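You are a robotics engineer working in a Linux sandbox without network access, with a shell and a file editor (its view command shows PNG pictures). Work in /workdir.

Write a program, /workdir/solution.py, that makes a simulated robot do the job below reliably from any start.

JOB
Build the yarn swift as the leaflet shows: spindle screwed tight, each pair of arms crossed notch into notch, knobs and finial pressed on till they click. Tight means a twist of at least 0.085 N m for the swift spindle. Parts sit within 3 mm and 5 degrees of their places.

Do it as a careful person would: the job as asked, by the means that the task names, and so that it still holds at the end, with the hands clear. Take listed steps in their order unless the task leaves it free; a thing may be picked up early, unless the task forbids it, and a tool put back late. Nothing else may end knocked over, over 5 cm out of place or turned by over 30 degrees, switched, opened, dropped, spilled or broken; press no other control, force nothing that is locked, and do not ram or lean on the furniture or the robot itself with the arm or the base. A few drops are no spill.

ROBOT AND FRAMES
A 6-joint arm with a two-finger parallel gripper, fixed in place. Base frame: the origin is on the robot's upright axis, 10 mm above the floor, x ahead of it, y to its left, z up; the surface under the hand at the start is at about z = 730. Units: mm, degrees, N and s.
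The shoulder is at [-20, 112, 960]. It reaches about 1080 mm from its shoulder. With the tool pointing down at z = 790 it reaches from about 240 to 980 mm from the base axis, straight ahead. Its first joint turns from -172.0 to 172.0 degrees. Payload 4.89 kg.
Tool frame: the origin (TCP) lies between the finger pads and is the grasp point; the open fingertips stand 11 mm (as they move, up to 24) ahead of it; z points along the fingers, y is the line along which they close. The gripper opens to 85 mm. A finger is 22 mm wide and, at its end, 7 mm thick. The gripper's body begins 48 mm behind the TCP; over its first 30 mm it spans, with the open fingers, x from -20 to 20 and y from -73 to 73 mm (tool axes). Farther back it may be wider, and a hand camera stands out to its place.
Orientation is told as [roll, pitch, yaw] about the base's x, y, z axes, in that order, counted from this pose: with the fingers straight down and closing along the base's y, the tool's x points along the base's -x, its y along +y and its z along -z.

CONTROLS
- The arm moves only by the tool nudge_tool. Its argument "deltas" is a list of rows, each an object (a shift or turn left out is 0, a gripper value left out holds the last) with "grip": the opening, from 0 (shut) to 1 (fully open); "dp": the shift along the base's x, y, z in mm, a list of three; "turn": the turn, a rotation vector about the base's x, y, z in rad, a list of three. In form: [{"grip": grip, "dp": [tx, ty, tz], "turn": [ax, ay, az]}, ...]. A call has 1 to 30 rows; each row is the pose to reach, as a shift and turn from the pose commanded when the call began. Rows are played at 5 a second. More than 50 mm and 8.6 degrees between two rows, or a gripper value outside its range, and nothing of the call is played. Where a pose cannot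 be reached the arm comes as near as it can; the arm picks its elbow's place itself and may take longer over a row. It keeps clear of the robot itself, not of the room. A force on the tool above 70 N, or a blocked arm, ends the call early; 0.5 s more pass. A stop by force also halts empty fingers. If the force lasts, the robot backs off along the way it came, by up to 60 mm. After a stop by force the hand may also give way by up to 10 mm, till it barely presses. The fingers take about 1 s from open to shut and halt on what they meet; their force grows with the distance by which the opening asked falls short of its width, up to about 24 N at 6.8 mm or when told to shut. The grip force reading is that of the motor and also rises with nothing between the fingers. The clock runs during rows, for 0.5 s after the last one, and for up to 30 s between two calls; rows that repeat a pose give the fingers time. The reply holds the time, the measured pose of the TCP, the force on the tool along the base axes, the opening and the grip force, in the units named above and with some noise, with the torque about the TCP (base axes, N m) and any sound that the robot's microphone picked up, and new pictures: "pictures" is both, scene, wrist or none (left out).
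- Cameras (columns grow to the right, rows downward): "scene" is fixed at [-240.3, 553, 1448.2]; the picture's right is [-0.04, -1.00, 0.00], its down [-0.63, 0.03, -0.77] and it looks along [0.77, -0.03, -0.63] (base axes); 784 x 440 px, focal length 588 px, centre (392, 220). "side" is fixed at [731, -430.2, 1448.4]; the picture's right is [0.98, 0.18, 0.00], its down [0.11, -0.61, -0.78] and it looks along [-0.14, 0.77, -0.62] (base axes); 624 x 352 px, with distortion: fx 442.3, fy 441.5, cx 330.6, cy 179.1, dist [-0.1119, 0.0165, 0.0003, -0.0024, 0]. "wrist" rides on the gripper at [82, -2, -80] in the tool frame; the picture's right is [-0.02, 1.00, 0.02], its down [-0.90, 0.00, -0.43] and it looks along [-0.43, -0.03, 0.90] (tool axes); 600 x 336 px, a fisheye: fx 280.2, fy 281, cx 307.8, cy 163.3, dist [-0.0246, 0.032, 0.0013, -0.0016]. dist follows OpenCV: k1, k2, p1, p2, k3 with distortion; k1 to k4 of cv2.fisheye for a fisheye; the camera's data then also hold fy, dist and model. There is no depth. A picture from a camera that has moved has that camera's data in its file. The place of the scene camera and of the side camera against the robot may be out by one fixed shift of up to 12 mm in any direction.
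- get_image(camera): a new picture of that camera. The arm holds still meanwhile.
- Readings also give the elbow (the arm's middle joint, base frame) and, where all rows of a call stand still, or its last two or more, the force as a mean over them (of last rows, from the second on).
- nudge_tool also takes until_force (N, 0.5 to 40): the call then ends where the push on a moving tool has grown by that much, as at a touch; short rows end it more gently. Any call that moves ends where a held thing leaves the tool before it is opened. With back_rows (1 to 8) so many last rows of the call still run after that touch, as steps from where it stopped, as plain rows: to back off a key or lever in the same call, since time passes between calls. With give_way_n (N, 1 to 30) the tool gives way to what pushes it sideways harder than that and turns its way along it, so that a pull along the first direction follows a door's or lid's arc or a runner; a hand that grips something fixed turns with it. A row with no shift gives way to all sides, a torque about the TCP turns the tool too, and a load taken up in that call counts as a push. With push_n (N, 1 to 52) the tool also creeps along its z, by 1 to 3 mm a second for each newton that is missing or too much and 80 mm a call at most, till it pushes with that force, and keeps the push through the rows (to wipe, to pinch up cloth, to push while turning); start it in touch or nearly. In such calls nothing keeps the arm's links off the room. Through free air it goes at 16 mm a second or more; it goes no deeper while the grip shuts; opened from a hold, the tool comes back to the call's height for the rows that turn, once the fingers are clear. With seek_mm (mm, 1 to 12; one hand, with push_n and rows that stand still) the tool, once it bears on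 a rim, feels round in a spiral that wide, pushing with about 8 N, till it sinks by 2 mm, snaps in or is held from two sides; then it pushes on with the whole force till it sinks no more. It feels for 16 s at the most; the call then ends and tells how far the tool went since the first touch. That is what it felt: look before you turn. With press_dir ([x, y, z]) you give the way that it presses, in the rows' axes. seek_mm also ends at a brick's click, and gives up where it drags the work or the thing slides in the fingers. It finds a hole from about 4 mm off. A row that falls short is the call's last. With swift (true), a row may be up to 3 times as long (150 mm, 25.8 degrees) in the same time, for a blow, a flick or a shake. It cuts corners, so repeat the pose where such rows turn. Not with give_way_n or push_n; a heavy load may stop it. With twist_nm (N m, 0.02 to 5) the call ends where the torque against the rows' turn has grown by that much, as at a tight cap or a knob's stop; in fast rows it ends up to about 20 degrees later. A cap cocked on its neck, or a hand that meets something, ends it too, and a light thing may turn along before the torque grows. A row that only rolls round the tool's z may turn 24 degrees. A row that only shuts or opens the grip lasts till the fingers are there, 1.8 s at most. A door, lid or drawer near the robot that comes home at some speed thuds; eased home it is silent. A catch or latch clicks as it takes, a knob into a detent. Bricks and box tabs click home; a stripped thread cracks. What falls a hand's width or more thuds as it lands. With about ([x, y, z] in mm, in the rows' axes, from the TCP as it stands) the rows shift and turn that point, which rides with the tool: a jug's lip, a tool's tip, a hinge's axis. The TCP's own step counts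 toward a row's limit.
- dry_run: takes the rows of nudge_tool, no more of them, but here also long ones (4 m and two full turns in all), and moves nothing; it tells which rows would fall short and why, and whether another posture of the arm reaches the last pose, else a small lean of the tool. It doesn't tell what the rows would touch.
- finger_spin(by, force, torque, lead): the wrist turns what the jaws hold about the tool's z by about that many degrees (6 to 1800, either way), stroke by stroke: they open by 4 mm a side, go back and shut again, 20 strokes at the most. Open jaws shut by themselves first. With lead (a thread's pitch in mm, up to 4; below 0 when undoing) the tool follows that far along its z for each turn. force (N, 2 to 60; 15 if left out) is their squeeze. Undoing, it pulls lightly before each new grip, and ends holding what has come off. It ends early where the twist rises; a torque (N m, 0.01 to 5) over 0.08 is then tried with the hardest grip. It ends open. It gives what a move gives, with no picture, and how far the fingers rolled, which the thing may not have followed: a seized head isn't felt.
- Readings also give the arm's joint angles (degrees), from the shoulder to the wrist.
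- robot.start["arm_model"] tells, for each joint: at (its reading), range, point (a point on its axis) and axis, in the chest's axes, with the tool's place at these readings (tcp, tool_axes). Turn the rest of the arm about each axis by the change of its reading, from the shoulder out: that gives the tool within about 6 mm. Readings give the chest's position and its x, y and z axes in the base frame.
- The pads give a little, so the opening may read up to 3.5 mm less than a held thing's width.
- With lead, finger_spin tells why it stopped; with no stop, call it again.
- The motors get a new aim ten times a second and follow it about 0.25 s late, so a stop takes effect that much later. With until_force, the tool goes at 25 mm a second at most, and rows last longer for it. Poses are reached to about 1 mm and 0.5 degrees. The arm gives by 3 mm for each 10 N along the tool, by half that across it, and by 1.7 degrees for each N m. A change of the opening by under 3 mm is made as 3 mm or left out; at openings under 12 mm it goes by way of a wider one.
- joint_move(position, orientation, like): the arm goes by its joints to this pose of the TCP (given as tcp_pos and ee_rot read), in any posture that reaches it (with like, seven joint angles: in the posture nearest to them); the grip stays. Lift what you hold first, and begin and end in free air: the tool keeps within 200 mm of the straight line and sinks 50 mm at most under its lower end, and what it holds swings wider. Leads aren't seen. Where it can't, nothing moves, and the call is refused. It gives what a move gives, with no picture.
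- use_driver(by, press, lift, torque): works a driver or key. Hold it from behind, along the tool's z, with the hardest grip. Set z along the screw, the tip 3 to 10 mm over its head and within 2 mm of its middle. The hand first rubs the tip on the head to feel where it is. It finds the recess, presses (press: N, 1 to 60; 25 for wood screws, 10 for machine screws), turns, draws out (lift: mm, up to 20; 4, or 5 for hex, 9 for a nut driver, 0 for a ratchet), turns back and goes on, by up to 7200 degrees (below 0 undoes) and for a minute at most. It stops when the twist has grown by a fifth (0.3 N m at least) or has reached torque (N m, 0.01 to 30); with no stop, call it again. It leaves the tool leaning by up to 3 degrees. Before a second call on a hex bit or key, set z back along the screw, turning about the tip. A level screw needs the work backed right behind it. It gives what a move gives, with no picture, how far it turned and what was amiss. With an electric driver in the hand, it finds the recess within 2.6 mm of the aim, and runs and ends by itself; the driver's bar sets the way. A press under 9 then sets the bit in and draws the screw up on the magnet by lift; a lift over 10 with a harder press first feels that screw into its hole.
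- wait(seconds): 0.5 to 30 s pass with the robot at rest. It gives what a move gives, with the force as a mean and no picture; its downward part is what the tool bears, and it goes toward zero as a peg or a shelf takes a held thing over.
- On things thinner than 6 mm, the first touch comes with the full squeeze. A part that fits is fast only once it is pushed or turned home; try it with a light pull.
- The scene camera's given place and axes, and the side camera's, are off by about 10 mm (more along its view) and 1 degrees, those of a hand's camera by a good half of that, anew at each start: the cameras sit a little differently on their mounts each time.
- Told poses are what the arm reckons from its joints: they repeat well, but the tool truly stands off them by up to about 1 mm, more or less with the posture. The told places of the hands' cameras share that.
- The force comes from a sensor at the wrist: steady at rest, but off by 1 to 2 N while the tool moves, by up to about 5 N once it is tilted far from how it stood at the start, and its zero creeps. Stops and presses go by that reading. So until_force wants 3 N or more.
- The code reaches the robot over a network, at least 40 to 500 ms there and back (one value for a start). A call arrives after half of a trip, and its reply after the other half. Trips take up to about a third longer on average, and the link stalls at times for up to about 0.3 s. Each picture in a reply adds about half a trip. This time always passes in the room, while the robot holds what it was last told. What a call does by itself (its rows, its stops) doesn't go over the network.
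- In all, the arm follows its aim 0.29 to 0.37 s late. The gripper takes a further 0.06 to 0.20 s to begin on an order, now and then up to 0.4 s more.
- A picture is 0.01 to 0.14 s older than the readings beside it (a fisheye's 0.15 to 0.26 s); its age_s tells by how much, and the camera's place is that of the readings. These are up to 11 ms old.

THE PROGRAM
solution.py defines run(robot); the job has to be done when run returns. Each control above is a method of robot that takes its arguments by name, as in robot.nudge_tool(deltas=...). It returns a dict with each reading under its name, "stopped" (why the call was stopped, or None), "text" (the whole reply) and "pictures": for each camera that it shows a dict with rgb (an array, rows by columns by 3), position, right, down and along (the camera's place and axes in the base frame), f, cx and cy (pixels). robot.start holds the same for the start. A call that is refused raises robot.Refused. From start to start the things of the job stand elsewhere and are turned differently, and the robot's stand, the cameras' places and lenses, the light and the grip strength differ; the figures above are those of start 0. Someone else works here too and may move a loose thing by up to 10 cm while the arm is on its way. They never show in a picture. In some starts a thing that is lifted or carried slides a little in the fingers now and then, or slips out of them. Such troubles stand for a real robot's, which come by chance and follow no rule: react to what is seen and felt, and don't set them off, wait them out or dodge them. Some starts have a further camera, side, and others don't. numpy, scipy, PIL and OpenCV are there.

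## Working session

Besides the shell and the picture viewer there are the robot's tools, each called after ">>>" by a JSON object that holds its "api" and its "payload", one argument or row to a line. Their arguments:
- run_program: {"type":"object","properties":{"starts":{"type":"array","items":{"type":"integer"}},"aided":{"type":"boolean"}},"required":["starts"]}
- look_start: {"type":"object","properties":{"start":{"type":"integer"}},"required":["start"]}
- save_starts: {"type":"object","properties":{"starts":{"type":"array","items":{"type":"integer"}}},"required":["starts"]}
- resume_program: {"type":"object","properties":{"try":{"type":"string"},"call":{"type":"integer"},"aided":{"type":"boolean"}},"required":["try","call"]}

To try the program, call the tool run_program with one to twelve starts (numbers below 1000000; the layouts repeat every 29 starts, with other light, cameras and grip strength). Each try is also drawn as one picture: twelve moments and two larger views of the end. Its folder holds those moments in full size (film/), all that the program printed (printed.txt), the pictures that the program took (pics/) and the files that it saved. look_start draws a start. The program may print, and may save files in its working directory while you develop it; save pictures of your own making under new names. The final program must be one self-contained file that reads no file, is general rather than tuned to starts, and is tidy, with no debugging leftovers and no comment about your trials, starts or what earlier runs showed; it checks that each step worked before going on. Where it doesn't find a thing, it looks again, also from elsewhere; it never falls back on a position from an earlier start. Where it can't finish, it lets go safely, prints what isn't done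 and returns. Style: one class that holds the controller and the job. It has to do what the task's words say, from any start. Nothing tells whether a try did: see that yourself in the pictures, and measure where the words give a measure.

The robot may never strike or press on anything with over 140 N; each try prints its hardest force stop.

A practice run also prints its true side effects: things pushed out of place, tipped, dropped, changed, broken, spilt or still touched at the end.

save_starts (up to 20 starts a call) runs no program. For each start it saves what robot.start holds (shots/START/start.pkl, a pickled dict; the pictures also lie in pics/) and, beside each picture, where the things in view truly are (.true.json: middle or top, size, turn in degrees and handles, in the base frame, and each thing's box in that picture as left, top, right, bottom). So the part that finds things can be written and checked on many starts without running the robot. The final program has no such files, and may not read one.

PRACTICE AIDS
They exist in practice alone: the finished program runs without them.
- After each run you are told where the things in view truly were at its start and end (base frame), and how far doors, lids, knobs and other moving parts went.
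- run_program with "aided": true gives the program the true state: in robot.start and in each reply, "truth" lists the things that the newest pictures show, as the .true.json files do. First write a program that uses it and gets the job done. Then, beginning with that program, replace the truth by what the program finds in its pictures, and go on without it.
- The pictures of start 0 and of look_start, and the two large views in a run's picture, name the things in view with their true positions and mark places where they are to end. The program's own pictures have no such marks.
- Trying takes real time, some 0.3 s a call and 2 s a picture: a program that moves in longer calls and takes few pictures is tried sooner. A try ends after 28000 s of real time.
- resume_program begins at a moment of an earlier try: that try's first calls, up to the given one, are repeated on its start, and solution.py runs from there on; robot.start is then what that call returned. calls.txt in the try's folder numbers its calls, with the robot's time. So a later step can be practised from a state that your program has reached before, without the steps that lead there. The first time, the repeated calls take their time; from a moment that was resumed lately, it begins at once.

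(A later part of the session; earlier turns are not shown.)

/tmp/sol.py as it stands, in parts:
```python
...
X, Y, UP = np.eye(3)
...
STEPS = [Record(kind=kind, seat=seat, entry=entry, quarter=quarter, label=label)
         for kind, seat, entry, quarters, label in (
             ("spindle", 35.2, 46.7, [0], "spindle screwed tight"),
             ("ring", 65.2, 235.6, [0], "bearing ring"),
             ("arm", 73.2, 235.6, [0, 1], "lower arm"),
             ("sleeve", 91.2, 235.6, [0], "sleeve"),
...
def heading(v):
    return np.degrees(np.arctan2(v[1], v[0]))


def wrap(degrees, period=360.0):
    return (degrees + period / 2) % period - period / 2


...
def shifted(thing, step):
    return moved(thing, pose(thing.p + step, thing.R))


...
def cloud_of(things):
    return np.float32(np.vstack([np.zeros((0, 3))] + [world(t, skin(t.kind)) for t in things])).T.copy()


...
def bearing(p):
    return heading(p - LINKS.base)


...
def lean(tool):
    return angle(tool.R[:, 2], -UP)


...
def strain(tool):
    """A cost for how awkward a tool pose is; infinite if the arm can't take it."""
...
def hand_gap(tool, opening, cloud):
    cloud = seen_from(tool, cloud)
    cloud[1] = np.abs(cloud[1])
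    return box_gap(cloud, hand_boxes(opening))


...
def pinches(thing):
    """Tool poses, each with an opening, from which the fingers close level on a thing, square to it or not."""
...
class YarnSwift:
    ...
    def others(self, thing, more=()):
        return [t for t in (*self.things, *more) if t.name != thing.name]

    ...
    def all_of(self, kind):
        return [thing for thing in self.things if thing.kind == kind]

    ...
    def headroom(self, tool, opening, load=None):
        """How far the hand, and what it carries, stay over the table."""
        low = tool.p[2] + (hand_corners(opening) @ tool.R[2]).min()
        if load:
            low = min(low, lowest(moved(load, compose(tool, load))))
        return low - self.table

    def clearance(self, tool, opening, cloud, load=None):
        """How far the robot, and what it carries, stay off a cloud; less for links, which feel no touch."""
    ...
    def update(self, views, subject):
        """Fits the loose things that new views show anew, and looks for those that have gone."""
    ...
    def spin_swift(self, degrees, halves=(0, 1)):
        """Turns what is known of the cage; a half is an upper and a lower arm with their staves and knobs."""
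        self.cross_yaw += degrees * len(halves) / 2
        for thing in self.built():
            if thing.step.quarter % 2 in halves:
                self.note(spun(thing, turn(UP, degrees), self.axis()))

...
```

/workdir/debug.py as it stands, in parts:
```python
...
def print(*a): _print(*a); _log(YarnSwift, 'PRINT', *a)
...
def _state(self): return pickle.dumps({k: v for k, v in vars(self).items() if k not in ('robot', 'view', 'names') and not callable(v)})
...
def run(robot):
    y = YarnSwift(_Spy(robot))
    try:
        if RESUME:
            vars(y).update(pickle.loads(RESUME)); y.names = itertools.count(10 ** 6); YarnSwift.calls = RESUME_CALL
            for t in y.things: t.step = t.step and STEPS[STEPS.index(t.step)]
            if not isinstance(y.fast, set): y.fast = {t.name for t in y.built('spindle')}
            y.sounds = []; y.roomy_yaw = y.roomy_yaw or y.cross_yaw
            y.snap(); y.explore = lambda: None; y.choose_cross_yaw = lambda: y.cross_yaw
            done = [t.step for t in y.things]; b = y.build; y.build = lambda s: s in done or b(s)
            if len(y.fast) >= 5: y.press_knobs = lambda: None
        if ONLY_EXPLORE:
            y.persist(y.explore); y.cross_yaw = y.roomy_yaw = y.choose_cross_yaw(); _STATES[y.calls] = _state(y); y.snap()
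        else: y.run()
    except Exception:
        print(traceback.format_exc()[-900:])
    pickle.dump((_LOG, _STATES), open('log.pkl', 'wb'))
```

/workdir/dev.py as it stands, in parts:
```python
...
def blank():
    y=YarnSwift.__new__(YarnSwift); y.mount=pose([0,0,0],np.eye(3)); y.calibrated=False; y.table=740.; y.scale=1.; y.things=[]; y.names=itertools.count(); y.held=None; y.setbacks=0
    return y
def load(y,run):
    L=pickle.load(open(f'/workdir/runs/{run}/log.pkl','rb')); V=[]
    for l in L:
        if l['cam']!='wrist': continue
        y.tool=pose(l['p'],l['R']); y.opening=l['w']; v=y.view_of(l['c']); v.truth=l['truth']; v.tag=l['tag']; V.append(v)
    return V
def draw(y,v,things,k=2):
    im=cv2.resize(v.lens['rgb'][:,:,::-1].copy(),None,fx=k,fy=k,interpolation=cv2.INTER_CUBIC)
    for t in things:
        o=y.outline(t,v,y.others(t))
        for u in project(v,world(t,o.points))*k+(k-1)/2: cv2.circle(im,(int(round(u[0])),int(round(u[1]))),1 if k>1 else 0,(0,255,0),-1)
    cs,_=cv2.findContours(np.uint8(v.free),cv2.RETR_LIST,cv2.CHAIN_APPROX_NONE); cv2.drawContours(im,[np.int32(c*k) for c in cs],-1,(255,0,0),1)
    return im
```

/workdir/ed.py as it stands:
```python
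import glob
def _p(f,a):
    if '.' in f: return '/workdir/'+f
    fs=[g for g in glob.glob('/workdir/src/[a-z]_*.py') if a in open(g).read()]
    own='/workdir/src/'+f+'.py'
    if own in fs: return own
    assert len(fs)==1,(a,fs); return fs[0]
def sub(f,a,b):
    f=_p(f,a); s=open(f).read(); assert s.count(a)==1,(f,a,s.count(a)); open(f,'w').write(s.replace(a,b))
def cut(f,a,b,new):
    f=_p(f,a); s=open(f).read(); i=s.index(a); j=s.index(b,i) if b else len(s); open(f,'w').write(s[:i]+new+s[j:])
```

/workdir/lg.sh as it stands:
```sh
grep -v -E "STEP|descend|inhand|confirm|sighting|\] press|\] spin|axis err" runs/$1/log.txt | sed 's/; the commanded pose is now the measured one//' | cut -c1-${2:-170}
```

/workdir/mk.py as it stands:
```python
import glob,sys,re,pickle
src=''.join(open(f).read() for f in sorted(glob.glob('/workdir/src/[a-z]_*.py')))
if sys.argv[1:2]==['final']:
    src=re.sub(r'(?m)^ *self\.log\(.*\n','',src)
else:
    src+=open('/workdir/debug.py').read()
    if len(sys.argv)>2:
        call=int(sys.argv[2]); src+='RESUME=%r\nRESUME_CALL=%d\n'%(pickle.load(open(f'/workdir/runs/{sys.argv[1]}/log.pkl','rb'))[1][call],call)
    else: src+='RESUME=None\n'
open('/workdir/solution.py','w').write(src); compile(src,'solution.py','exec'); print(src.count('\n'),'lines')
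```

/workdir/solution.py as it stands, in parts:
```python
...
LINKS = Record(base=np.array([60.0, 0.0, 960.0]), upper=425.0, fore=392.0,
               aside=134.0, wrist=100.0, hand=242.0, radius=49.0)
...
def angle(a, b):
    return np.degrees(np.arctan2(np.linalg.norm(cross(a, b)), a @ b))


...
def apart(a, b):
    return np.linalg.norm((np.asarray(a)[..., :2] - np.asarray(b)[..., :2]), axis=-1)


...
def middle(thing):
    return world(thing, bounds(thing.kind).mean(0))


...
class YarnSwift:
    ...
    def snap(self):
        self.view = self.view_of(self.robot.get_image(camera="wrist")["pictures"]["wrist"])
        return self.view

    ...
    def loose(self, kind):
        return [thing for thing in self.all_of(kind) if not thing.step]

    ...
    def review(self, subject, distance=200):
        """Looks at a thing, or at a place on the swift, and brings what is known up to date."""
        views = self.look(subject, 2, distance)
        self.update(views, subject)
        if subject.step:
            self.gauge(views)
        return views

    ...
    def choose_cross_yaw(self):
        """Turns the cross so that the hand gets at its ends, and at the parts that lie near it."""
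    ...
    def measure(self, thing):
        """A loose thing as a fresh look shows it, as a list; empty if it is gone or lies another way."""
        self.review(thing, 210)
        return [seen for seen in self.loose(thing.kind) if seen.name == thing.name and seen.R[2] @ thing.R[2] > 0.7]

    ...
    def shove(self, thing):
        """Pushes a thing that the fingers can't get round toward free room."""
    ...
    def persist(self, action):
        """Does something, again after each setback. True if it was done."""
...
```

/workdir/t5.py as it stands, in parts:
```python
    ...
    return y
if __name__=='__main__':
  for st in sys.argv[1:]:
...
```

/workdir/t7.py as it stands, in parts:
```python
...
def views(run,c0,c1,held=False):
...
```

```bash
cd /workdir; export OMP_NUM_THREADS=1 OPENBLAS_NUM_THREADS=1; sleep 240; cat /tmp/s1.txt | tail -n +14; python3 - <<'E'
import cv2,numpy as np,glob
fs=sorted(glob.glob('/tmp/fail0*_start*.png'))[:9]
ims=[]
for f in fs:
    im=cv2.imread(f)[150:850,150:850]; im=cv2.resize(cv2.erode(im,np.ones((2,2))),(400,400),interpolation=cv2.INTER_AREA); cv2.putText(im,f[9:-4],(5,15),0,.5,(0,0,0)); cv2.rectangle(im,(0,0),(399,399),0); ims.append(im)
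while len(ims)%3: ims.append(0*im)
cv2.imwrite('/tmp/a.png',np.vstack([np.hstack(ims[i:i+3]) for i in range(0,len(ims),3)]))
E
```

```text
  FAIL 0 finial the hand can't get at the finial ['SHOVE'] r963 foot279 gap30 inset254 (19s)
 k s c f k s c
034_start101 23 f k s c f k s c
034_start103 49 f k s c f k s cT
034_start105 28 f k s c f k s c
033_start107 39 f k s c f kT s c
034_start109 44 f k s c f k sT cT
```

View /tmp/a.png

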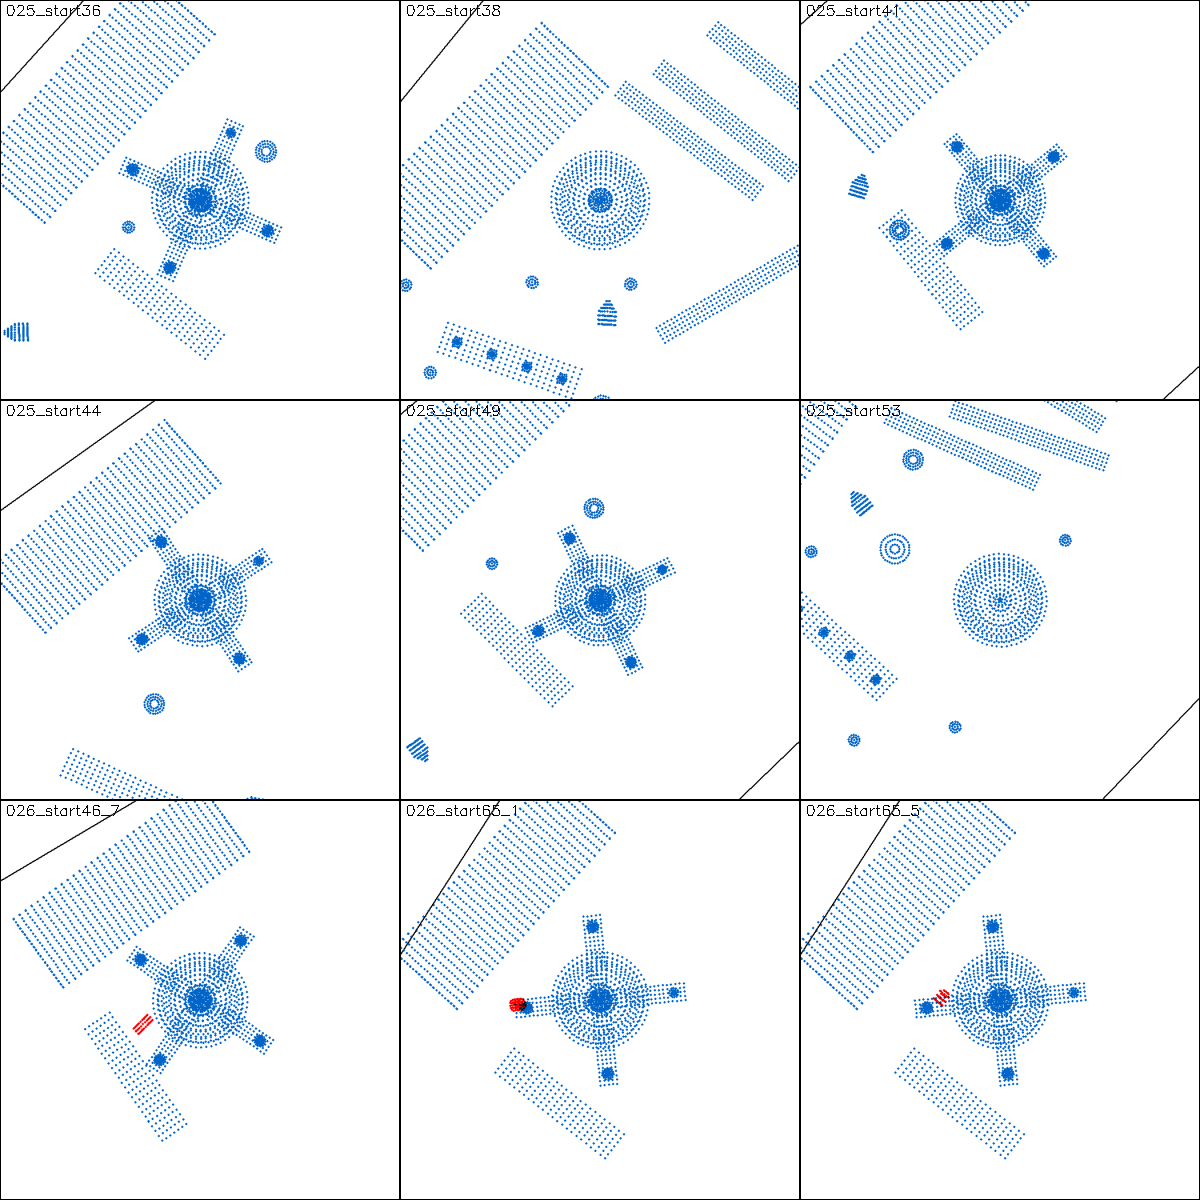

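```bash
cd /workdir; export OMP_NUM_THREADS=1 OPENBLAS_NUM_THREADS=1; tail -n 4 /tmp/s1.txt; cat > t27.py <<'E'
from t5 import *
def failed(f):
    y=blank(); vars(y).update(pickle.load(open(f,'rb'))); y.log=lambda *a:0; y.names=itertools.count(10**7)
    for t in y.things: t.step = t.step and STEPS[STEPS.index(t.step)]
    return y,[t for t in y.things if not t.step and t.kind not in ('foot','rack','leaflet')][0]
if __name__=='__main__':
  for f in sorted(glob.glob('/tmp/fail0*_start*_?.pkl')):
    y,t=failed(f); R=[]
    P=[shifted(q,(2.5-y.headroom(q,0))*UP) for q in pinches(t) if y.headroom(q,0)>-10]; P=[q for q in P if strain(q)<9]
    for d in range(-40,50,10):
        y.spin_swift(d); cl=cloud_of(y.others(t))
        for q in P:
            R.append((round(min(y.clearance(shifted(q,-b*q.R[:,2]),q.opening,cl) for b in (0,30,60)),1),round(y.clearance(q,q.opening,cl),1),round(hand_gap(q,q.opening,cl),1),d,round(lean(q)),round(wrap(heading(-q.R[:,2])-bearing(q.p)))))
        y.spin_swift(-d)
    R.sort(reverse=True); print(f[9:],t.kind,len(P),*[' '.join(map(str,r))+' |' for r in R[:3]])
E
python3 t27.py
```

```text
034_start105 28 f k s c f k s c
033_start107 39 f k s c f kT s c
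034_start109 44 f k s c f k sT cT
026_start82 39 f k s c fT kT s c
026_start46_7.pkl collar 162 1.1 1.1 1.1 20 45 119 | 0.3 0.3 0.3 40 56 107 | 0.3 0.3 0.3 30 56 107 |
026_start65_1.pkl knob 109 -1.1 -1.1 -1.1 20 56 98 | -3.3 -3.3 8.4 -20 45 135 | -4.6 -4.6 -4.6 10 56 110 |
026_start65_5.pkl knob 119 -5.6 -5.6 -5.6 -20 45 125 | -6.7 -4.3 -4.2 -30 45 113 | -6.8 -6.8 -6.8 -10 45 137 |
030_start60_6.pkl stave 6 -9.5 -9.5 -9.5 0 45 108 | -15.8 -10.0 -10.0 0 56 108 | -16.7 -16.7 -10.8 30 34 109 |
033_start100_5.pkl knob 131 2.6 2.6 3.5 40 22 91 | 1.6 1.6 1.6 40 34 91 | 1.6 1.6 1.6 30 34 91 |
033_start91_1.pkl knob 0
033_start99_0.pkl finial 59 -9.6 -9.6 30.0 20 22 127 | -9.6 -9.6 30.0 20 22 127 | -10.4 -10.4 30.0 0 56 114 |
034_start97_0.pkl finial 147 5.9 5.9 11.5 30 0 138 | 2.1 4.1 4.1 30 0 138 | 0.6 0.6 6.4 20 0 138 |
```

```bash
cd /workdir; export OMP_NUM_THREADS=1 OPENBLAS_NUM_THREADS=1; pkill -f t26.py; python3 - <<'E'
from ed import *
sub('debug.py','''            y.persist(y.explore); y.cross_yaw = y.roomy_yaw = y.choose_cross_yaw(); _STATES[y.calls] = _state(y); y.snap()
''','''            y.persist(y.explore); y.cross_yaw = y.roomy_yaw = y.choose_cross_yaw(); _STATES[y.calls] = _state(y); y.snap()
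            if callable(ONLY_EXPLORE): ONLY_EXPLORE(y)
''')
import pickle,glob
for r in sorted(glob.glob('runs/02[34]*/log.pkl')):
    L,S=pickle.load(open(r,'rb')); o=[]
    for l in L:
        for q in l['truth'] or []:
            if 'spindle' in q['name']:
                v=q.get('turn',q.get('turned'))
                if not o or o[-1][1]!=v: o.append((l['call'],v))
    print(r,o[-6:],L[-1]['call'])
E
python3 mk.py; cat >> solution.py <<'E'
def ONLY_EXPLORE(y):
    for kind in ('finial', 'finial', 'knob', 'collar', 'ring', 'spindle'):
        def go():
            t = y.measure(max(y.loose(kind), key=lambda t: apart(t.p, LINKS.base)))[0]
            y.shove(t); y.review(next(q for q in y.things if q.name == t.name), 210)
            n = min(y.loose(kind), key=lambda q: apart(q.p, t.p))
            y.log('RESULT', kind, middle(n) - middle(t), angle(n.R[:, 2], t.R[:, 2]))
        y.persist(go)
E
```

```text
runs/023_start5/log.pkl [(513, None)] 772
runs/024_start17/log.pkl [(2, None)] 1473
runs/024_start21/log.pkl [(2, None)] 1501
2330 lines
```

>>> {"api": "run_program", "payload": {
  "starts": [117,97],
  "aided": true
}}

```text
start 117: the program ran to its end; ended at 563 s after 214 calls; force stops 0; side effects: none; picture: runs/037_start117/film.png
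truly, at the start (base frame, mm): 
truly, at the end (base frame, mm): 
Setback: the hand can't get at the finial.
Setback: the hand can't get at the finial.
Setback: the hand can't get at the finial.
Setback: the hand can't get at the finial.
Setback: the hand can't get at the finial.
Setback: the hand can't get at the finial.
Setback: the hand can't get at the finial.
Setback: the hand can't get at the finial.
Setback: the hand can't get at the finial.
Setback: the hand can't get at the finial.
Setback: the hand can't get at the finial.
Setback: the hand can't get at the finial.
Setback: the hand can't get at the finial.
Setback: the hand can't get at the finial.
Setback: the hand can't get at the finial.
Setback: the hand can't get at the finial.

start 97: the program ran to its end; ended at 442 s after 144 calls; force stops 0; side effects: none; picture: runs/037_start97/film.png
truly, at the start (base frame, mm): 
truly, at the end (base frame, mm):
```

```bash
cd /workdir; cp /tmp/final_a.py solution.py; for r in 037_start117 037_start97; do sh lg.sh $r | tail -n +3; done
```

```text
[58] faint finial [186.29 953.64 755.77] 0.21
[64] scale 0.9250 742.78 [1.9  1.35 1.9 ] [-0.05 -0.11 -0.82] missing [] foot [687.55 415.82 742.78] 753 fo0.47 ar0.84 ar0.84 ar0.83 ar0.81 ri0.89 co0.83 kn0.87 kn0.87 kn
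[69] PRINT Setback: the hand can't get at the finial.
[75] PRINT Setback: the hand can't get at the finial.
[81] PRINT Setback: the hand can't get at the finial.
[87] PRINT Setback: the hand can't get at the finial.
[93] PRINT Setback: the hand can't get at the finial.
[99] PRINT Setback: the hand can't get at the finial.
[105] PRINT Setback: the hand can't get at the finial.
[111] PRINT Setback: the hand can't get at the finial.
[115] PRINT Setback: the hand can't get at the finial.
[121] PRINT Setback: the hand can't get at the finial.
[127] PRINT Setback: the hand can't get at the finial.
[133] PRINT Setback: the hand can't get at the finial.
[139] PRINT Setback: the hand can't get at the finial.
[145] PRINT Setback: the hand can't get at the finial.
[151] PRINT Setback: the hand can't get at the finial.
[157] PRINT Setback: the hand can't get at the finial.
[161] shove knob [627.94 563.05 752.44] 27 0.0 [-10.14 -55.08   0.  ]
[171] UPDATE gone [] new ['kno(618,508,752.3)0.81']
[171] RESULT knob [ -9.85 -54.78  -0.11] 0.0
[175] shove collar [589.37 254.26 748.49] 41 0.0 [55.91  3.12  0.  ]
[185] UPDATE gone [] new ['col(644,257,748.6)0.85']
[185] RESULT collar [55.49  3.02  0.12] 0.0
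[190] shove ring [465.42 777.3  746.83] 56 0.0 [-39.48 -39.72   0.  ]
[200] UPDATE gone ['rin(430,742,746.8)0.90'] new ['rin(448,718,746.6)0.94']
[200] RESULT ring [-16.46 -58.81  -0.21] 0.01
[204] shove spindle [502.39 680.85 755.43] 52 0.0 [-32.87 -45.34   0.  ]
[214] UPDATE gone [] new ['spi(472,635,755.6)0.34']
[214] RESULT spindle [-29.42 -45.75   0.16] 3.15
[55] shove finial [684.35 522.29 749.71] 48 0.0 [-55.11   9.94   0.  ]
[65] UPDATE gone [] new ['fin(631,533,749.8)0.66']
[65] RESULT finial [-53.08  10.93   0.05] 0.22
[69] shove finial [630.93 533.12 749.61] 50 0.0 [-55.13   9.82   0.  ]
[79] UPDATE gone ['fin(580,542,749.6)0.57'] new ['fin(574,542,749.7)0.58']
[79] RESULT finial [-56.75   8.98   0.1 ] 3.2
[83] shove knob [412.61 845.27 746.12] 28 22.0 [-12.07 -54.68   0.  ]
[93] UPDATE gone ['kno(401,796,746.1)0.69'] new ['kno(400,791,746.1)0.66']
[93] RESULT knob [-12.39 -53.88  -0.01] 0.0
[97] shove collar [239.06 567.55 741.86] 44 0.0 [38.   41.13  0.  ]
[114] UPDATE gone ['col(273,604,741.9)0.77'] new ['col(184,495,741.6)0.73']
[114] RESULT collar [-54.23 -72.49  -0.24] 0.01
[119] shove ring [600.13 113.97 739.72] 60 0.0 [-2.27 55.95  0.  ]
[129] UPDATE gone ['rin(598,163,739.7)0.68'] new ['rin(599,176,739.8)0.82']
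[129] RESULT ring [-0.65 62.89  0.05] 0.0
[133] UPDATE gone [] new ['spi(527,707,748.9)0.62']
[133] shove spindle [527.48 707.35 748.91] 48 0.0 [-40.1   39.08   0.  ]
[144] UPDATE gone ['spi(491,742,748.9)0.62'] new ['spi(494,755,749.0)0.64']
[144] RESULT spindle [-32.83  47.81   0.14] 2.11
```

```bash
cd /workdir; export OMP_NUM_THREADS=1 OPENBLAS_NUM_THREADS=1; python3 - <<'E'
import pickle,glob
for r in sorted(glob.glob('runs/02[34]*/log.pkl')):
    L,S=pickle.load(open(r,'rb')); o=[]
    for l in L:
        for q in l['truth'] or []:
            if 'spindle' in q['name']:
                v=[q[k] for k in q if 'yaw' in k or 'turn' in k]
                if not o or o[-1][1]!=v: o.append((l['call'],v))
    print(r,list(q),o[-6:],L[-1]['call'])
E
python3 mk.py
```

```text
runs/023_start5/log.pkl ['name', 'centre', 'size', 'yaw', 'tilt', 'foot_top_z'] [(513, [19.0])] 772
runs/024_start17/log.pkl ['name', 'centre', 'size', 'yaw', 'tilt', 'foot_top_z'] [(2, [-82.0]), (68, [-156.0]), (87, [-152.0]), (119, [173.0]), (128, [-62.0]), (440, [-68.0])] 1473
runs/024_start21/log.pkl ['name', 'centre', 'size', 'yaw', 'tilt', 'foot_top_z'] [(68, [-110.0]), (87, [-165.0]), (113, [148.0]), (118, [147.0]), (129, [122.0]), (137, [58.0])] 1501
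2330 lines
```

>>> {"api": "run_program", "payload": {
  "starts": [117,146,175,115,116,118,121,122,123,125,126,127]
}}

```text
start 117: the program ran to its end; ended at 2145 s after 669 calls; force stops 0; side effects: none; picture: runs/038_start117/film.png
truly, at the start (base frame, mm): 
truly, at the end (base frame, mm): stone foot middle [687.0, 416.0, 765.0], turned 162.0 degrees; bearing ring middle [688.0, 415.0, 807.0], turned 80.0 degrees; cross arm middle [687.0, 416.0, 819.0], turned 78.0 degrees; cross arm middle [687.0, 416.0, 819.0], turned 167.0 degrees; cross arm middle [687.0, 416.0, 928.0], turned -102.0 degrees; cross arm middle [687.0, 416.0, 928.0], turned -14.0 degrees; cane sleeve middle [687.0, 415.0, 874.0], turned 44.0 degrees; cane stave middle [577.0, 442.0, 880.0], turned -74.0 degrees; cane stave middle [711.0, 527.0, 880.0], turned -127.0 degrees; cane stave middle [797.0, 390.0, 880.0], turned 178.0 degrees; cane stave middle [663.0, 306.0, 880.0], turned 71.0 degrees; top collar middle [687.0, 416.0, 942.0], turned -46.0 degrees; swift spindle middle [687.0, 416.0, 868.0], turned -56.0 degrees; stave knob middle [578.0, 442.0, 947.0], turned 31.0 degrees; stave knob middle [797.0, 390.0, 947.0], turned -69.0 degrees; stave knob middle [663.0, 306.0, 947.0], turned -115.0 degrees
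The swift is built.

start 146: the program ran to its end; ended at 1996 s after 697 calls; force stops 0; side effects: none; picture: runs/038_start146/film.png
truly, at the start (base frame, mm): 
truly, at the end (base frame, mm): stone foot middle [687.0, 416.0, 765.0], turned 162.0 degrees; bearing ring middle [687.0, 415.0, 807.0], turned 88.0 degrees; cross arm middle [687.0, 416.0, 819.0], turned 77.0 degrees; cross arm middle [687.0, 416.0, 819.0], turned 167.0 degrees; cross arm middle [687.0, 416.0, 928.0], turned -103.0 degrees; cross arm middle [687.0, 416.0, 928.0], turned -14.0 degrees; cane sleeve middle [687.0, 415.0, 874.0], turned 44.0 degrees; cane stave middle [578.0, 442.0, 880.0], turned -78.0 degrees; cane stave middle [712.0, 526.0, 880.0], turned -127.0 degrees; cane stave middle [797.0, 389.0, 880.0], turned 178.0 degrees; cane stave middle [662.0, 306.0, 880.0], turned 71.0 degrees; top collar middle [687.0, 416.0, 942.0], turned -37.0 degrees; swift spindle middle [687.0, 416.0, 868.0], turned -34.0 degrees; stave knob middle [578.0, 442.0, 947.0], turned 29.0 degrees; stave knob middle [797.0, 389.0, 947.0], turned -74.0 degrees; stave knob middle [662.0, 306.0, 947.0], turned -122.0 degrees
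Setback: the arm is no longer where it was seen.
The swift is built.

start 175: the program ran to its end; ended at 2116 s after 694 calls; force stops 0; side effects: none; picture: runs/038_start175/film.png
truly, at the start (base frame, mm): 
truly, at the end (base frame, mm): stone foot middle [687.0, 416.0, 765.0], turned 162.0 degrees; bearing ring middle [688.0, 415.0, 807.0], turned 81.0 degrees; cross arm middle [687.0, 416.0, 819.0], turned 78.0 degrees; cross arm middle [687.0, 416.0, 819.0], turned 167.0 degrees; cross arm middle [687.0, 416.0, 928.0], turned -102.0 degrees; cross arm middle [688.0, 416.0, 928.0], turned -13.0 degrees; cane sleeve middle [687.0, 416.0, 874.0], turned 45.0 degrees; cane stave middle [577.0, 441.0, 880.0], turned -78.0 degrees; cane stave middle [711.0, 527.0, 880.0], turned -132.0 degrees; cane stave middle [798.0, 391.0, 880.0], turned 179.0 degrees; cane stave middle [664.0, 306.0, 880.0], turned 65.0 degrees; top collar middle [687.0, 416.0, 942.0], turned -51.0 degrees; swift spindle middle [687.0, 416.0, 868.0], turned -23.0 degrees; stave knob middle [578.0, 441.0, 947.0], turned 31.0 degrees; stave knob middle [798.0, 391.0, 947.0], turned -75.0 degrees; stave knob middle [664.0, 306.0, 947.0], turned -119.0 degrees
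Setback: the fingers closed to 0.0 mm on the knob.
The swift is built.

start 115: the program ran to its end; ended at 2206 s after 708 calls; force stops 0; side effects: none; picture: runs/038_start115/film.png
truly, at the start (base frame, mm): 
truly, at the end (base frame, mm): stone foot middle [484.0, 519.0, 759.0], turned 3.0 degrees; bearing ring middle [484.0, 518.0, 807.0], turned -83.0 degrees; cross arm middle [483.0, 519.0, 943.0], turned -83.0 degrees; cross arm middle [483.0, 519.0, 943.0], turned 7.0 degrees; cross arm middle [483.0, 519.0, 820.0], turned 97.0 degrees; cross arm middle [483.0, 519.0, 820.0], turned 7.0 degrees; cane sleeve middle [484.0, 519.0, 882.0], turned 154.0 degrees; cane stave middle [468.0, 646.0, 889.0], turned -89.0 degrees; cane stave middle [357.0, 503.0, 889.0], turned 179.0 degrees; cane stave middle [610.0, 535.0, 889.0], turned 22.0 degrees; cane stave middle [498.0, 393.0, 889.0], turned 12.0 degrees; top collar middle [483.0, 518.0, 959.0], turned -140.0 degrees; swift spindle middle [484.0, 519.0, 876.0], turned -88.0 degrees; stave knob middle [610.0, 535.0, 965.0], turned -78.0 degrees; stave knob middle [358.0, 503.0, 965.0], turned 57.0 degrees; stave knob middle [498.0, 393.0, 965.0], turned -29.0 degrees
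Setback: the fingers closed to 0.0 mm on the spindle.
The swift is built.

start 116: the program ran to its end; ended at 2097 s after 658 calls; force stops 0; side effects: none; picture: runs/038_start116/film.png
truly, at the start (base frame, mm): stone foot middle [618.0, 411.0, 754.0], turned 1.0 degrees; bearing ring middle [335.0, 332.0, 734.0], turned 158.0 degrees; cross arm middle [795.0, 362.0, 739.0], turned 49.0 degrees; cross arm middle [802.0, 294.0, 739.0], turned 49.0 degrees; cross arm middle [864.0, 273.0, 739.0], turned 57.0 degrees; cross arm middle [890.0, 157.0, 739.0], turned 28.0 degrees; cane sleeve middle [413.0, 645.0, 781.0], turned 75.0 degrees; cane stave middle [362.0, 447.0, 808.0], turned -44.0 degrees; cane stave middle [401.0, 494.0, 808.0], turned -51.0 degrees; cane stave middle [439.0, 541.0, 808.0], turned 135.0 degrees; cane stave middle [477.0, 588.0, 808.0], turned -180.0 degrees; top collar middle [604.0, 184.0, 736.0], turned 148.0 degrees; swift spindle middle [315.0, 576.0, 743.0], turned 66.0 degrees; stave knob middle [376.0, 698.0, 741.0], turned -54.0 degrees; stave knob middle [449.0, 906.0, 741.0], turned -44.0 degrees; stave knob middle [536.0, 634.0, 741.0], turned 62.0 degrees
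truly, at the end (base frame, mm): stone foot middle [576.0, 368.0, 754.0], turned 1.0 degrees; bearing ring middle [576.0, 368.0, 800.0], turned -145.0 degrees; cross arm middle [576.0, 368.0, 932.0], turned -83.0 degrees; cross arm middle [576.0, 368.0, 932.0], turned 8.0 degrees; cross arm middle [576.0, 368.0, 813.0], turned -83.0 degrees; cross arm middle [576.0, 368.0, 813.0], turned 7.0 degrees; cane sleeve middle [576.0, 369.0, 873.0], turned -50.0 degrees; cane stave middle [561.0, 490.0, 880.0], turned -152.0 degrees; cane stave middle [454.0, 352.0, 880.0], turned -179.0 degrees; cane stave middle [698.0, 384.0, 880.0], turned 37.0 degrees; cane stave middle [591.0, 245.0, 880.0], turned 56.0 degrees; top collar middle [575.0, 368.0, 947.0], turned 86.0 degrees; swift spindle middle [576.0, 368.0, 867.0], turned 56.0 degrees; stave knob middle [698.0, 384.0, 953.0], turned -166.0 degrees; stave knob middle [454.0, 352.0, 953.0], turned 173.0 degrees; stave knob middle [561.0, 490.0, 953.0], turned -49.0 degrees
Setback: the fingers met something over the knob.
The swift is built.

start 118: the program ran to its end; ended at 1978 s after 698 calls; force stops 0; side effects: none; picture: runs/038_start118/film.png
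truly, at the start (base frame, mm): stone foot middle [656.0, 574.0, 761.0], turned -130.0 degrees; bearing ring middle [521.0, 485.0, 741.0], turned 109.0 degrees; cross arm middle [769.0, 409.0, 746.0], turned 36.0 degrees; cross arm middle [744.0, 306.0, 746.0], turned 45.0 degrees; cross arm middle [803.0, 295.0, 746.0], turned 44.0 degrees; cross arm middle [941.0, 260.0, 746.0], turned 19.0 degrees; cane sleeve middle [379.0, 816.0, 789.0], turned 104.0 degrees; cane stave middle [408.0, 643.0, 817.0], turned 39.0 degrees; cane stave middle [461.0, 676.0, 817.0], turned 30.0 degrees; cane stave middle [514.0, 708.0, 817.0], turned -114.0 degrees; cane stave middle [567.0, 741.0, 817.0], turned -116.0 degrees; top collar middle [455.0, 889.0, 743.0], turned -31.0 degrees; swift spindle middle [291.0, 605.0, 751.0], turned 123.0 degrees; stave knob middle [465.0, 516.0, 748.0], turned 107.0 degrees; stave knob middle [430.0, 421.0, 748.0], turned -147.0 degrees; stave knob middle [519.0, 611.0, 748.0], turned -50.0 degrees
truly, at the end (base frame, mm): stone foot middle [656.0, 574.0, 761.0], turned -130.0 degrees; bearing ring middle [656.0, 574.0, 809.0], turned 124.0 degrees; cross arm middle [656.0, 573.0, 822.0], turned -40.0 degrees; cross arm middle [656.0, 573.0, 945.0], turned -131.0 degrees; cross arm middle [656.0, 574.0, 945.0], turned -40.0 degrees; cross arm middle [656.0, 574.0, 822.0], turned -131.0 degrees; cane sleeve middle [656.0, 573.0, 884.0], turned -16.0 degrees; cane stave middle [573.0, 477.0, 891.0], turned -67.0 degrees; cane stave middle [739.0, 670.0, 891.0], turned -66.0 degrees; cane stave middle [559.0, 654.0, 891.0], turned 150.0 degrees; cane stave middle [754.0, 492.0, 891.0], turned 124.0 degrees; top collar middle [656.0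, 574.0, 961.0], turned -132.0 degrees; swift spindle middle [656.0, 574.0, 878.0], turned 73.0 degrees; stave knob middle [559.0, 654.0, 967.0], turned 16.0 degrees; stave knob middle [739.0, 670.0, 967.0], turned 140.0 degrees; stave knob middle [754.0, 492.0, 967.0], turned -126.0 degrees
Setback: stopped in row 5: the held thing left the tool; the commanded pose is now the measured one.
The swift is built.

start 121: the program ran to its end; ended at 2075 s after 687 calls; force stops 0; side effects: none; picture: runs/038_start121/film.png
truly, at the start (base frame, mm): stone foot middle [515.0, -206.0, 772.0], turned 87.0 degrees; bearing ring middle [630.0, -7.0, 752.0], turned -12.0 degrees; cross arm middle [609.0, -453.0, 757.0], turned -2.0 degrees; cross arm middle [720.0, -525.0, 757.0], turned 4.0 degrees; cross arm middle [704.0, -586.0, 757.0], turned 3.0 degrees; cross arm middle [560.0, -642.0, 757.0], turned -18.0 degrees; cane sleeve middle [834.0, 1.0, 799.0], turned 13.0 degrees; cane stave middle [623.0, -116.0, 826.0], turned 59.0 degrees; cane stave middle [683.0, -125.0, 826.0], turned 88.0 degrees; cane stave middle [743.0, -135.0, 826.0], turned -152.0 degrees; cane stave middle [803.0, -144.0, 826.0], turned 138.0 degrees; top collar middle [499.0, -73.0, 754.0], turned 46.0 degrees; swift spindle middle [886.0, 188.0, 761.0], turned 144.0 degrees; stave knob middle [844.0, -38.0, 759.0], turned -13.0 degrees; stave knob middle [765.0, 68.0, 759.0], turned -11.0 degrees; stave knob middle [692.0, -245.0, 759.0], turned 106.0 degrees
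truly, at the end (base frame, mm): stone foot middle [515.0, -206.0, 772.0], turned 87.0 degrees; bearing ring middle [515.0, -207.0, 818.0], turned -77.0 degrees; cross arm middle [514.0, -206.0, 831.0], turned 65.0 degrees; cross arm middle [515.0, -207.0, 831.0], turned -25.0 degrees; cross arm middle [515.0, -207.0, 951.0], turned 65.0 degrees; cross arm middle [514.0, -206.0, 951.0], turned -24.0 degrees; cane sleeve middle [514.0, -207.0, 891.0], turned 77.0 degrees; cane stave middle [567.0, -94.0, 898.0], turned 132.0 degrees; cane stave middle [462.0, -318.0, 898.0], turned 156.0 degrees; cane stave middle [402.0, -155.0, 898.0], turned -71.0 degrees; cane stave middle [627.0, -258.0, 898.0], turned -163.0 degrees; top collar middle [515.0, -206.0, 967.0], turned 61.0 degrees; swift spindle middle [515.0, -206.0, 886.0], turned 14.0 degrees; stave knob middle [627.0, -258.0, 972.0], turned 43.0 degrees; stave knob middle [402.0, -155.0, 972.0], turned 50.0 degrees; stave knob middle [568.0, -94.0, 972.0], turned -166.0 degrees
The swift is built.

start 122: the program ran to its end; ended at 2098 s after 685 calls; force stops 0; side effects: none; picture: runs/038_start122/film.png
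truly, at the start (base frame, mm): 
truly, at the end (base frame, mm): stone foot middle [634.0, 370.0, 760.0], turned -99.0 degrees; bearing ring middle [635.0, 370.0, 804.0], turned 133.0 degrees; cross arm middle [635.0, 370.0, 930.0], turned 79.0 degrees; cross arm middle [635.0, 370.0, 816.0], turned -11.0 degrees; cross arm middle [635.0, 370.0, 816.0], turned -101.0 degrees; cross arm middle [635.0, 370.0, 930.0], turned -11.0 degrees; cane sleeve middle [635.0, 370.0, 873.0], turned -18.0 degrees; cane stave middle [520.0, 393.0, 880.0], turned 0.0 degrees; cane stave middle [750.0, 348.0, 880.0], turned -150.0 degrees; cane stave middle [657.0, 485.0, 880.0], turned 90.0 degrees; cane stave middle [613.0, 255.0, 880.0], turned -53.0 degrees; top collar middle [634.0, 370.0, 944.0], turned 125.0 degrees; swift spindle middle [634.0, 370.0, 868.0], turned 31.0 degrees; stave knob middle [750.0, 348.0, 950.0], turned 36.0 degrees; stave knob middle [613.0, 255.0, 950.0], turned -87.0 degrees; stave knob middle [657.0, 485.0, 950.0], turned -34.0 degrees
Setback: the arm is no longer where it was seen.
The swift is built.

start 123: the program ran to its end; ended at 2681 s after 892 calls; force stops 0; side effects: none; picture: runs/038_start123/film.png
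truly, at the start (base frame, mm): 
truly, at the end (base frame, mm): stone foot middle [564.0, 619.0, 767.0], turned 47.0 degrees; bearing ring middle [564.0, 619.0, 816.0], turned -138.0 degrees; cross arm middle [563.0, 619.0, 830.0], turned -32.0 degrees; cross arm middle [564.0, 619.0, 830.0], turned 58.0 degrees; cross arm middle [564.0, 618.0, 956.0], turned -31.0 degrees; cross arm middle [563.0, 619.0, 956.0], turned -122.0 degrees; cane sleeve middle [564.0, 618.0, 893.0], turned 143.0 degrees; cane stave middle [453.0, 687.0, 900.0], turned 175.0 degrees; cane stave middle [494.0, 508.0, 900.0], turned 50.0 degrees; cane stave middle [674.0, 550.0, 900.0], turned 46.0 degrees; cane stave middle [633.0, 729.0, 900.0], turned 56.0 degrees; top collar middle [564.0, 620.0, 972.0], turned -81.0 degrees; swift spindle middle [564.0, 619.0, 887.0], turned 116.0 degrees; stave knob middle [674.0, 550.0, 978.0], turned -5.0 degrees; stave knob middle [494.0, 509.0, 978.0], turned 94.0 degrees; stave knob middle [633.0, 729.0, 978.0], turned -20.0 degrees
Setback: stopped in row 7: the held thing left the tool; the commanded pose is now the measured one.
Setback: stopped in row 9: the held thing left the tool; the commanded pose is now the measured one.
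Setback: the fingers met something over the arm.
Setback: the fingers met something over the arm.
Setback: the fingers met something over the arm.
Setback: the fingers met something over the arm.
Setback: the fingers met something over the arm.
The swift is built.

start 125: the program ran to its end; ended at 2092 s after 716 calls; force stops 0; side effects: none; picture: runs/038_start125/film.png
truly, at the start (base frame, mm): 
truly, at the end (base frame, mm): stone foot middle [605.0, 577.0, 769.0], turned -132.0 degrees; bearing ring middle [605.0, 577.0, 819.0], turned 177.0 degrees; cross arm middle [605.0, 576.0, 960.0], turned 169.0 degrees; cross arm middle [605.0, 577.0, 833.0], turned 79.0 degrees; cross arm middle [606.0, 576.0, 833.0], turned 169.0 degrees; cross arm middle [605.0, 576.0, 960.0], turned 79.0 degrees; cane sleeve middle [605.0, 576.0, 897.0], turned -66.0 degrees; cane stave middle [735.0, 551.0, 904.0], turned 61.0 degrees; cane stave middle [581.0, 447.0, 904.0], turned -93.0 degrees; cane stave middle [630.0, 706.0, 904.0], turned 156.0 degrees; cane stave middle [476.0, 602.0, 904.0], turned -112.0 degrees; top collar middle [605.0, 578.0, 977.0], turned -131.0 degrees; swift spindle middle [605.0, 577.0, 890.0], turned 19.0 degrees; stave knob middle [581.0, 447.0, 983.0], turned 43.0 degrees; stave knob middle [735.0, 551.0, 983.0], turned 50.0 degrees; stave knob middle [630.0, 706.0, 983.0], turned 65.0 degrees
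Setback: the fingers met something over the arm.
The swift is built.

start 126: the program ran to its end; ended at 2052 s after 707 calls; force stops 0; side effects: none; picture: runs/038_start126/film.png
truly, at the start (base frame, mm): 
truly, at the end (base frame, mm): stone foot middle [597.0, 398.0, 758.0], turned 172.0 degrees; bearing ring middle [597.0, 398.0, 804.0], turned 101.0 degrees; cross arm middle [596.0, 399.0, 817.0], turned -82.0 degrees; cross arm middle [597.0, 398.0, 817.0], turned 8.0 degrees; cross arm middle [597.0, 399.0, 935.0], turned -82.0 degrees; cross arm middle [597.0, 398.0, 935.0], turned 8.0 degrees; cane sleeve middle [597.0, 398.0, 876.0], turned 129.0 degrees; cane stave middle [579.0, 520.0, 883.0], turned -106.0 degrees; cane stave middle [476.0, 381.0, 883.0], turned 51.0 degrees; cane stave middle [718.0, 415.0, 883.0], turned 164.0 degrees; cane stave middle [614.0, 278.0, 883.0], turned 165.0 degrees; top collar middle [597.0, 398.0, 950.0], turned -96.0 degrees; swift spindle middle [597.0, 398.0, 870.0], turned -172.0 degrees; stave knob middle [718.0, 415.0, 956.0], turned -141.0 degrees; stave knob middle [476.0, 381.0, 956.0], turned 173.0 degrees; stave knob middle [615.0, 278.0, 956.0], turned -38.0 degrees
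Setback: stopped in row 6: the held thing left the tool; the commanded pose is now the measured one.
Setback: stopped in row 5: the held thing left the tool; the commanded pose is now the measured one.
The swift is built.

start 127: the program ran to its end; ended at 2080 s after 649 calls; force stops 0; side effects: none; picture: runs/038_start127/film.png
truly, at the start (base frame, mm): stone foot middle [544.0, 459.0, 765.0], turned -43.0 degrees; bearing ring middle [686.0, 470.0, 746.0], turned 14.0 degrees; cross arm middle [677.0, 360.0, 751.0], turned 35.0 degrees; cross arm middle [729.0, 270.0, 751.0], turned 53.0 degrees; cross arm middle [759.0, 186.0, 751.0], turned 48.0 degrees; cross arm middle [832.0, 162.0, 751.0], turned 53.0 degrees; cane sleeve middle [355.0, 726.0, 791.0], turned 139.0 degrees; cane stave middle [311.0, 447.0, 817.0], turned -99.0 degrees; cane stave middle [319.0, 504.0, 817.0], turned -129.0 degrees; cane stave middle [328.0, 562.0, 817.0], turned 138.0 degrees; cane stave middle [337.0, 619.0, 817.0], turned 67.0 degrees; top collar middle [386.0, 849.0, 748.0], turned 32.0 degrees; swift spindle middle [243.0, 372.0, 755.0], turned -47.0 degrees; stave knob middle [517.0, 301.0, 753.0], turned 69.0 degrees; stave knob middle [483.0, 546.0, 753.0], turned 9.0 degrees; stave knob middle [496.0, 607.0, 753.0], turned -64.0 degrees
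truly, at the end (base frame, mm): stone foot middle [544.0, 459.0, 765.0], turned -43.0 degrees; bearing ring middle [544.0, 460.0, 810.0], turned -107.0 degrees; cross arm middle [544.0, 459.0, 822.0], turned 165.0 degrees; cross arm middle [544.0, 459.0, 822.0], turned 76.0 degrees; cross arm middle [544.0, 459.0, 936.0], turned 165.0 degrees; cross arm middle [544.0, 459.0, 936.0], turned 75.0 degrees; cane sleeve middle [544.0, 459.0, 879.0], turned -146.0 degrees; cane stave middle [659.0, 429.0, 886.0], turned -33.0 degrees; cane stave middle [515.0, 345.0, 886.0], turned -42.0 degrees; cane stave middle [574.0, 574.0, 886.0], turned -152.0 degrees; cane stave middle [430.0, 489.0, 886.0], turned 148.0 degrees; top collar middle [543.0, 459.0, 951.0], turned 8.0 degrees; swift spindle middle [544.0, 459.0, 874.0], turned 51.0 degrees; stave knob middle [659.0, 429.0, 956.0], turned 100.0 degrees; stave knob middle [430.0, 489.0, 956.0], turned -147.0 degrees; stave knob middle [515.0, 345.0, 956.0], turned 4.0 degrees
The swift is built.
```

```bash
cd /workdir; cp /tmp/final_a.py solution.py; cp -r src /tmp/src_run038; for r in runs/038_*; do echo -n "${r##*start}: s$(grep -c '!!.*snap' $r/log.txt) p$(grep -c -i pop $r/log.txt) sh$(grep -c shove $r/log.txt) | "; done; echo; sh lg.sh 038_start123 190 | grep -v -E "\] (pushed|skew|prop)" | sed -n 8,75p
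```

```text
115: s5 p0 sh0 | 116: s5 p0 sh0 | 117: s5 p0 sh1 | 118: s5 p0 sh0 | 121: s5 p0 sh0 | 122: s5 p0 sh0 | 123: s5 p0 sh0 | 125: s5 p0 sh0 | 126: s5 p0 sh0 | 127: s5 p0 sh0 | 146: s5 p0 sh0 | 175: s5 p0 sh1 | 
[100] UPDATE gone ['spi(321,477,850.4)0.68'] new ['spi(314,469,850.7)0.69']
[104] pick spi(315,469,850.8)0.73 lean 0 grasp [  0.     0.   194.24] gap 9.0
[119] !! finger_spin None the twist at the wrist rose to the torque asked for
[129] UPDATE gone [] new ['sta(442,767,826.5)0.77']
[129] pick rin(274,749,748.3)0.86 lean 39 grasp [-4.4   0.   24.18] gap 9.0
[150] pick arm(650,396,753.5)0.80 lean 0 grasp [-68.     0.    25.34] gap 4.5
[171] pick arm(737,403,753.7)0.81 lean 0 grasp [-68.    -0.    -6.19] gap 4.5
[176] !! nudge_tool None stopped in row 7: the held thing left the tool
[177] PRINT Setback: stopped in row 7: the held thing left the tool.
[195] pick arm(886,346,753.7)0.80 lean 0 grasp [-68.    -0.    -6.19] gap 9.0
[201] !! nudge_tool None stopped in row 9: the held thing left the tool
[202] PRINT Setback: stopped in row 9: the held thing left the tool.
[211] closer ['arm'] ['arm(729,386,753.4)0.00']
[227] pick arm(737,401,753.4)0.56 lean 0 grasp [-68.    -0.    -6.19] gap 4.5
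[230] PRINT Setback: the fingers met something over the arm.
[241] pick arm(737,402,753.6)0.57 lean 0 grasp [-68.    -0.    -6.19] gap 4.5
[244] PRINT Setback: the fingers met something over the arm.
[262] closer ['arm'] ['arm(804,429,758.6)0.22', 'arm(733,322,753.5)0.74']
[276] UPDATE gone ['arm(733,322,753.5)0.74'] new ['arm(735,319,753.7)0.70']
[276] pick arm(735,403,753.6)0.59 lean 0 grasp [-68.    -0.    -6.19] gap 4.5
[280] PRINT Setback: the fingers met something over the arm.
[291] pick arm(735,403,753.6)0.64 lean 0 grasp [-68.    -0.    -6.19] gap 4.5
[294] PRINT Setback: the fingers met something over the arm.
[313] closer ['arm'] ['arm(802,428,753.4)0.26', 'arm(735,319,753.7)0.70']
[326] UPDATE gone ['arm(735,319,753.7)0.70'] new ['arm(740,316,753.6)0.76']
[326] pick arm(735,403,753.6)0.68 lean 0 grasp [-68.    -0.    -6.19] gap 9.0
[329] PRINT Setback: the fingers met something over the arm.
[340] UPDATE gone [] new ['arm(807,420,759.1)0.71']
[340] pick arm(735,404,753.7)0.74 lean 0 grasp [-85.    -0.    -6.19] gap 2.0
[349]   SLID
[356] rubbed [-0.42 -0.19  0.66] [ 0.7  0.2 -0.9]
[367] pick sle(227,505,797.3)0.80 lean 12 grasp [ -3.14   0.   111.36] gap 9.0
[392] pick sta(402,715,826.6)0.81 lean 12 grasp [ -3.27   0.   121.56] gap 9.0
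[415] pick sta(323,614,826.6)0.77 lean 0 grasp [  0.    0.  119.8] gap 9.0
[438] pick sta(441,765,826.7)0.77 lean 0 grasp [  0.    0.  119.8] gap 9.0
[461] pick sta(362,665,826.6)0.79 lean 0 grasp [  0.    0.  119.8] gap 9.0
[480] pick arm(741,314,753.6)0.81 lean 0 grasp [-50.     0.    25.34] gap 9.0
[487]   SLID
[501] pick arm(807,420,759.2)0.77 lean 0 grasp [ 34.   -31.38   9.57] gap 9.0
[515] UPDATE gone ['arm(714,203,761.0)0.77'] new ['arm(712,208,753.8)0.84']
[519] pick arm(712,208,753.5)0.84 lean 0 grasp [-34.    -0.    -6.19] gap 9.0
[526]   SLID
[546] pick kno(263,822,754.8)0.74 lean 24 grasp [-5.85  0.   28.83] gap 9.0
[553]   SLID
[571] pick kno(403,361,754.9)0.74 lean 0 grasp [ 0.    0.   26.44] gap 9.0
[594] pick kno(199,600,754.9)0.75 lean 0 grasp [ 0.    0.   26.44] gap 9.0
[617] pick kno(113,647,754.9)0.78 lean 0 grasp [ 0.    0.   26.44] gap 9.0
[624]   SLID
[644] pick col(649,504,750.2)0.77 lean 12 grasp [-3.   0.  26.3] gap 9.0
[664] pick fin(210,670,758.7)0.71 lean 38 grasp [-16.33   0.    24.73] gap 9.0
[679] pick rac(382,690,755.0)0.89 lean 0 grasp [-34.     0.    22.43] gap 9.0
[707] !! nudge_tool snap 
[726] !! nudge_tool snap 
[750] !! nudge_tool snap 
[775] !! nudge_tool snap 
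[788] pick rac(372,643,754.6)0.86 lean 0 grasp [-34.     0.    22.43] gap 9.0
[804] pick fin(444,766,798.2)0.72 lean 12 grasp [-3.11  0.   27.22] gap 9.0
[845] pick col(441,766,771.7)0.69 lean 12 grasp [ 3.   0.  26.3] gap 9.0
[864] pick fin(114,646,764.1)0.45 lean 0 grasp [ 0.    0.   25.44] gap 9.0
[890] !! nudge_tool snap 
[892] PRINT The swift is built.
```

```bash
cd /workdir; export OMP_NUM_THREADS=1 OPENBLAS_NUM_THREADS=1; python3 - <<'E'
from t7 import *
V=views('038_start123',205,243)
print([v.call for v in V])
pick=[V[i] for i in (0,2,-5,-4)]
ims=[cv2.resize(draw(v.y,v,v.y.all_of('arm')),None,fx=.6,fy=.6,interpolation=cv2.INTER_AREA) for v in pick]
cv2.imwrite('/tmp/a.png',np.vstack([np.hstack(ims[:2]),np.hstack(ims[2:])]))
E
```

```text
[206, 208, 211, 213, 215, 218, 220, 222, 225, 227, 229, 234, 236, 239, 241, 243]
```

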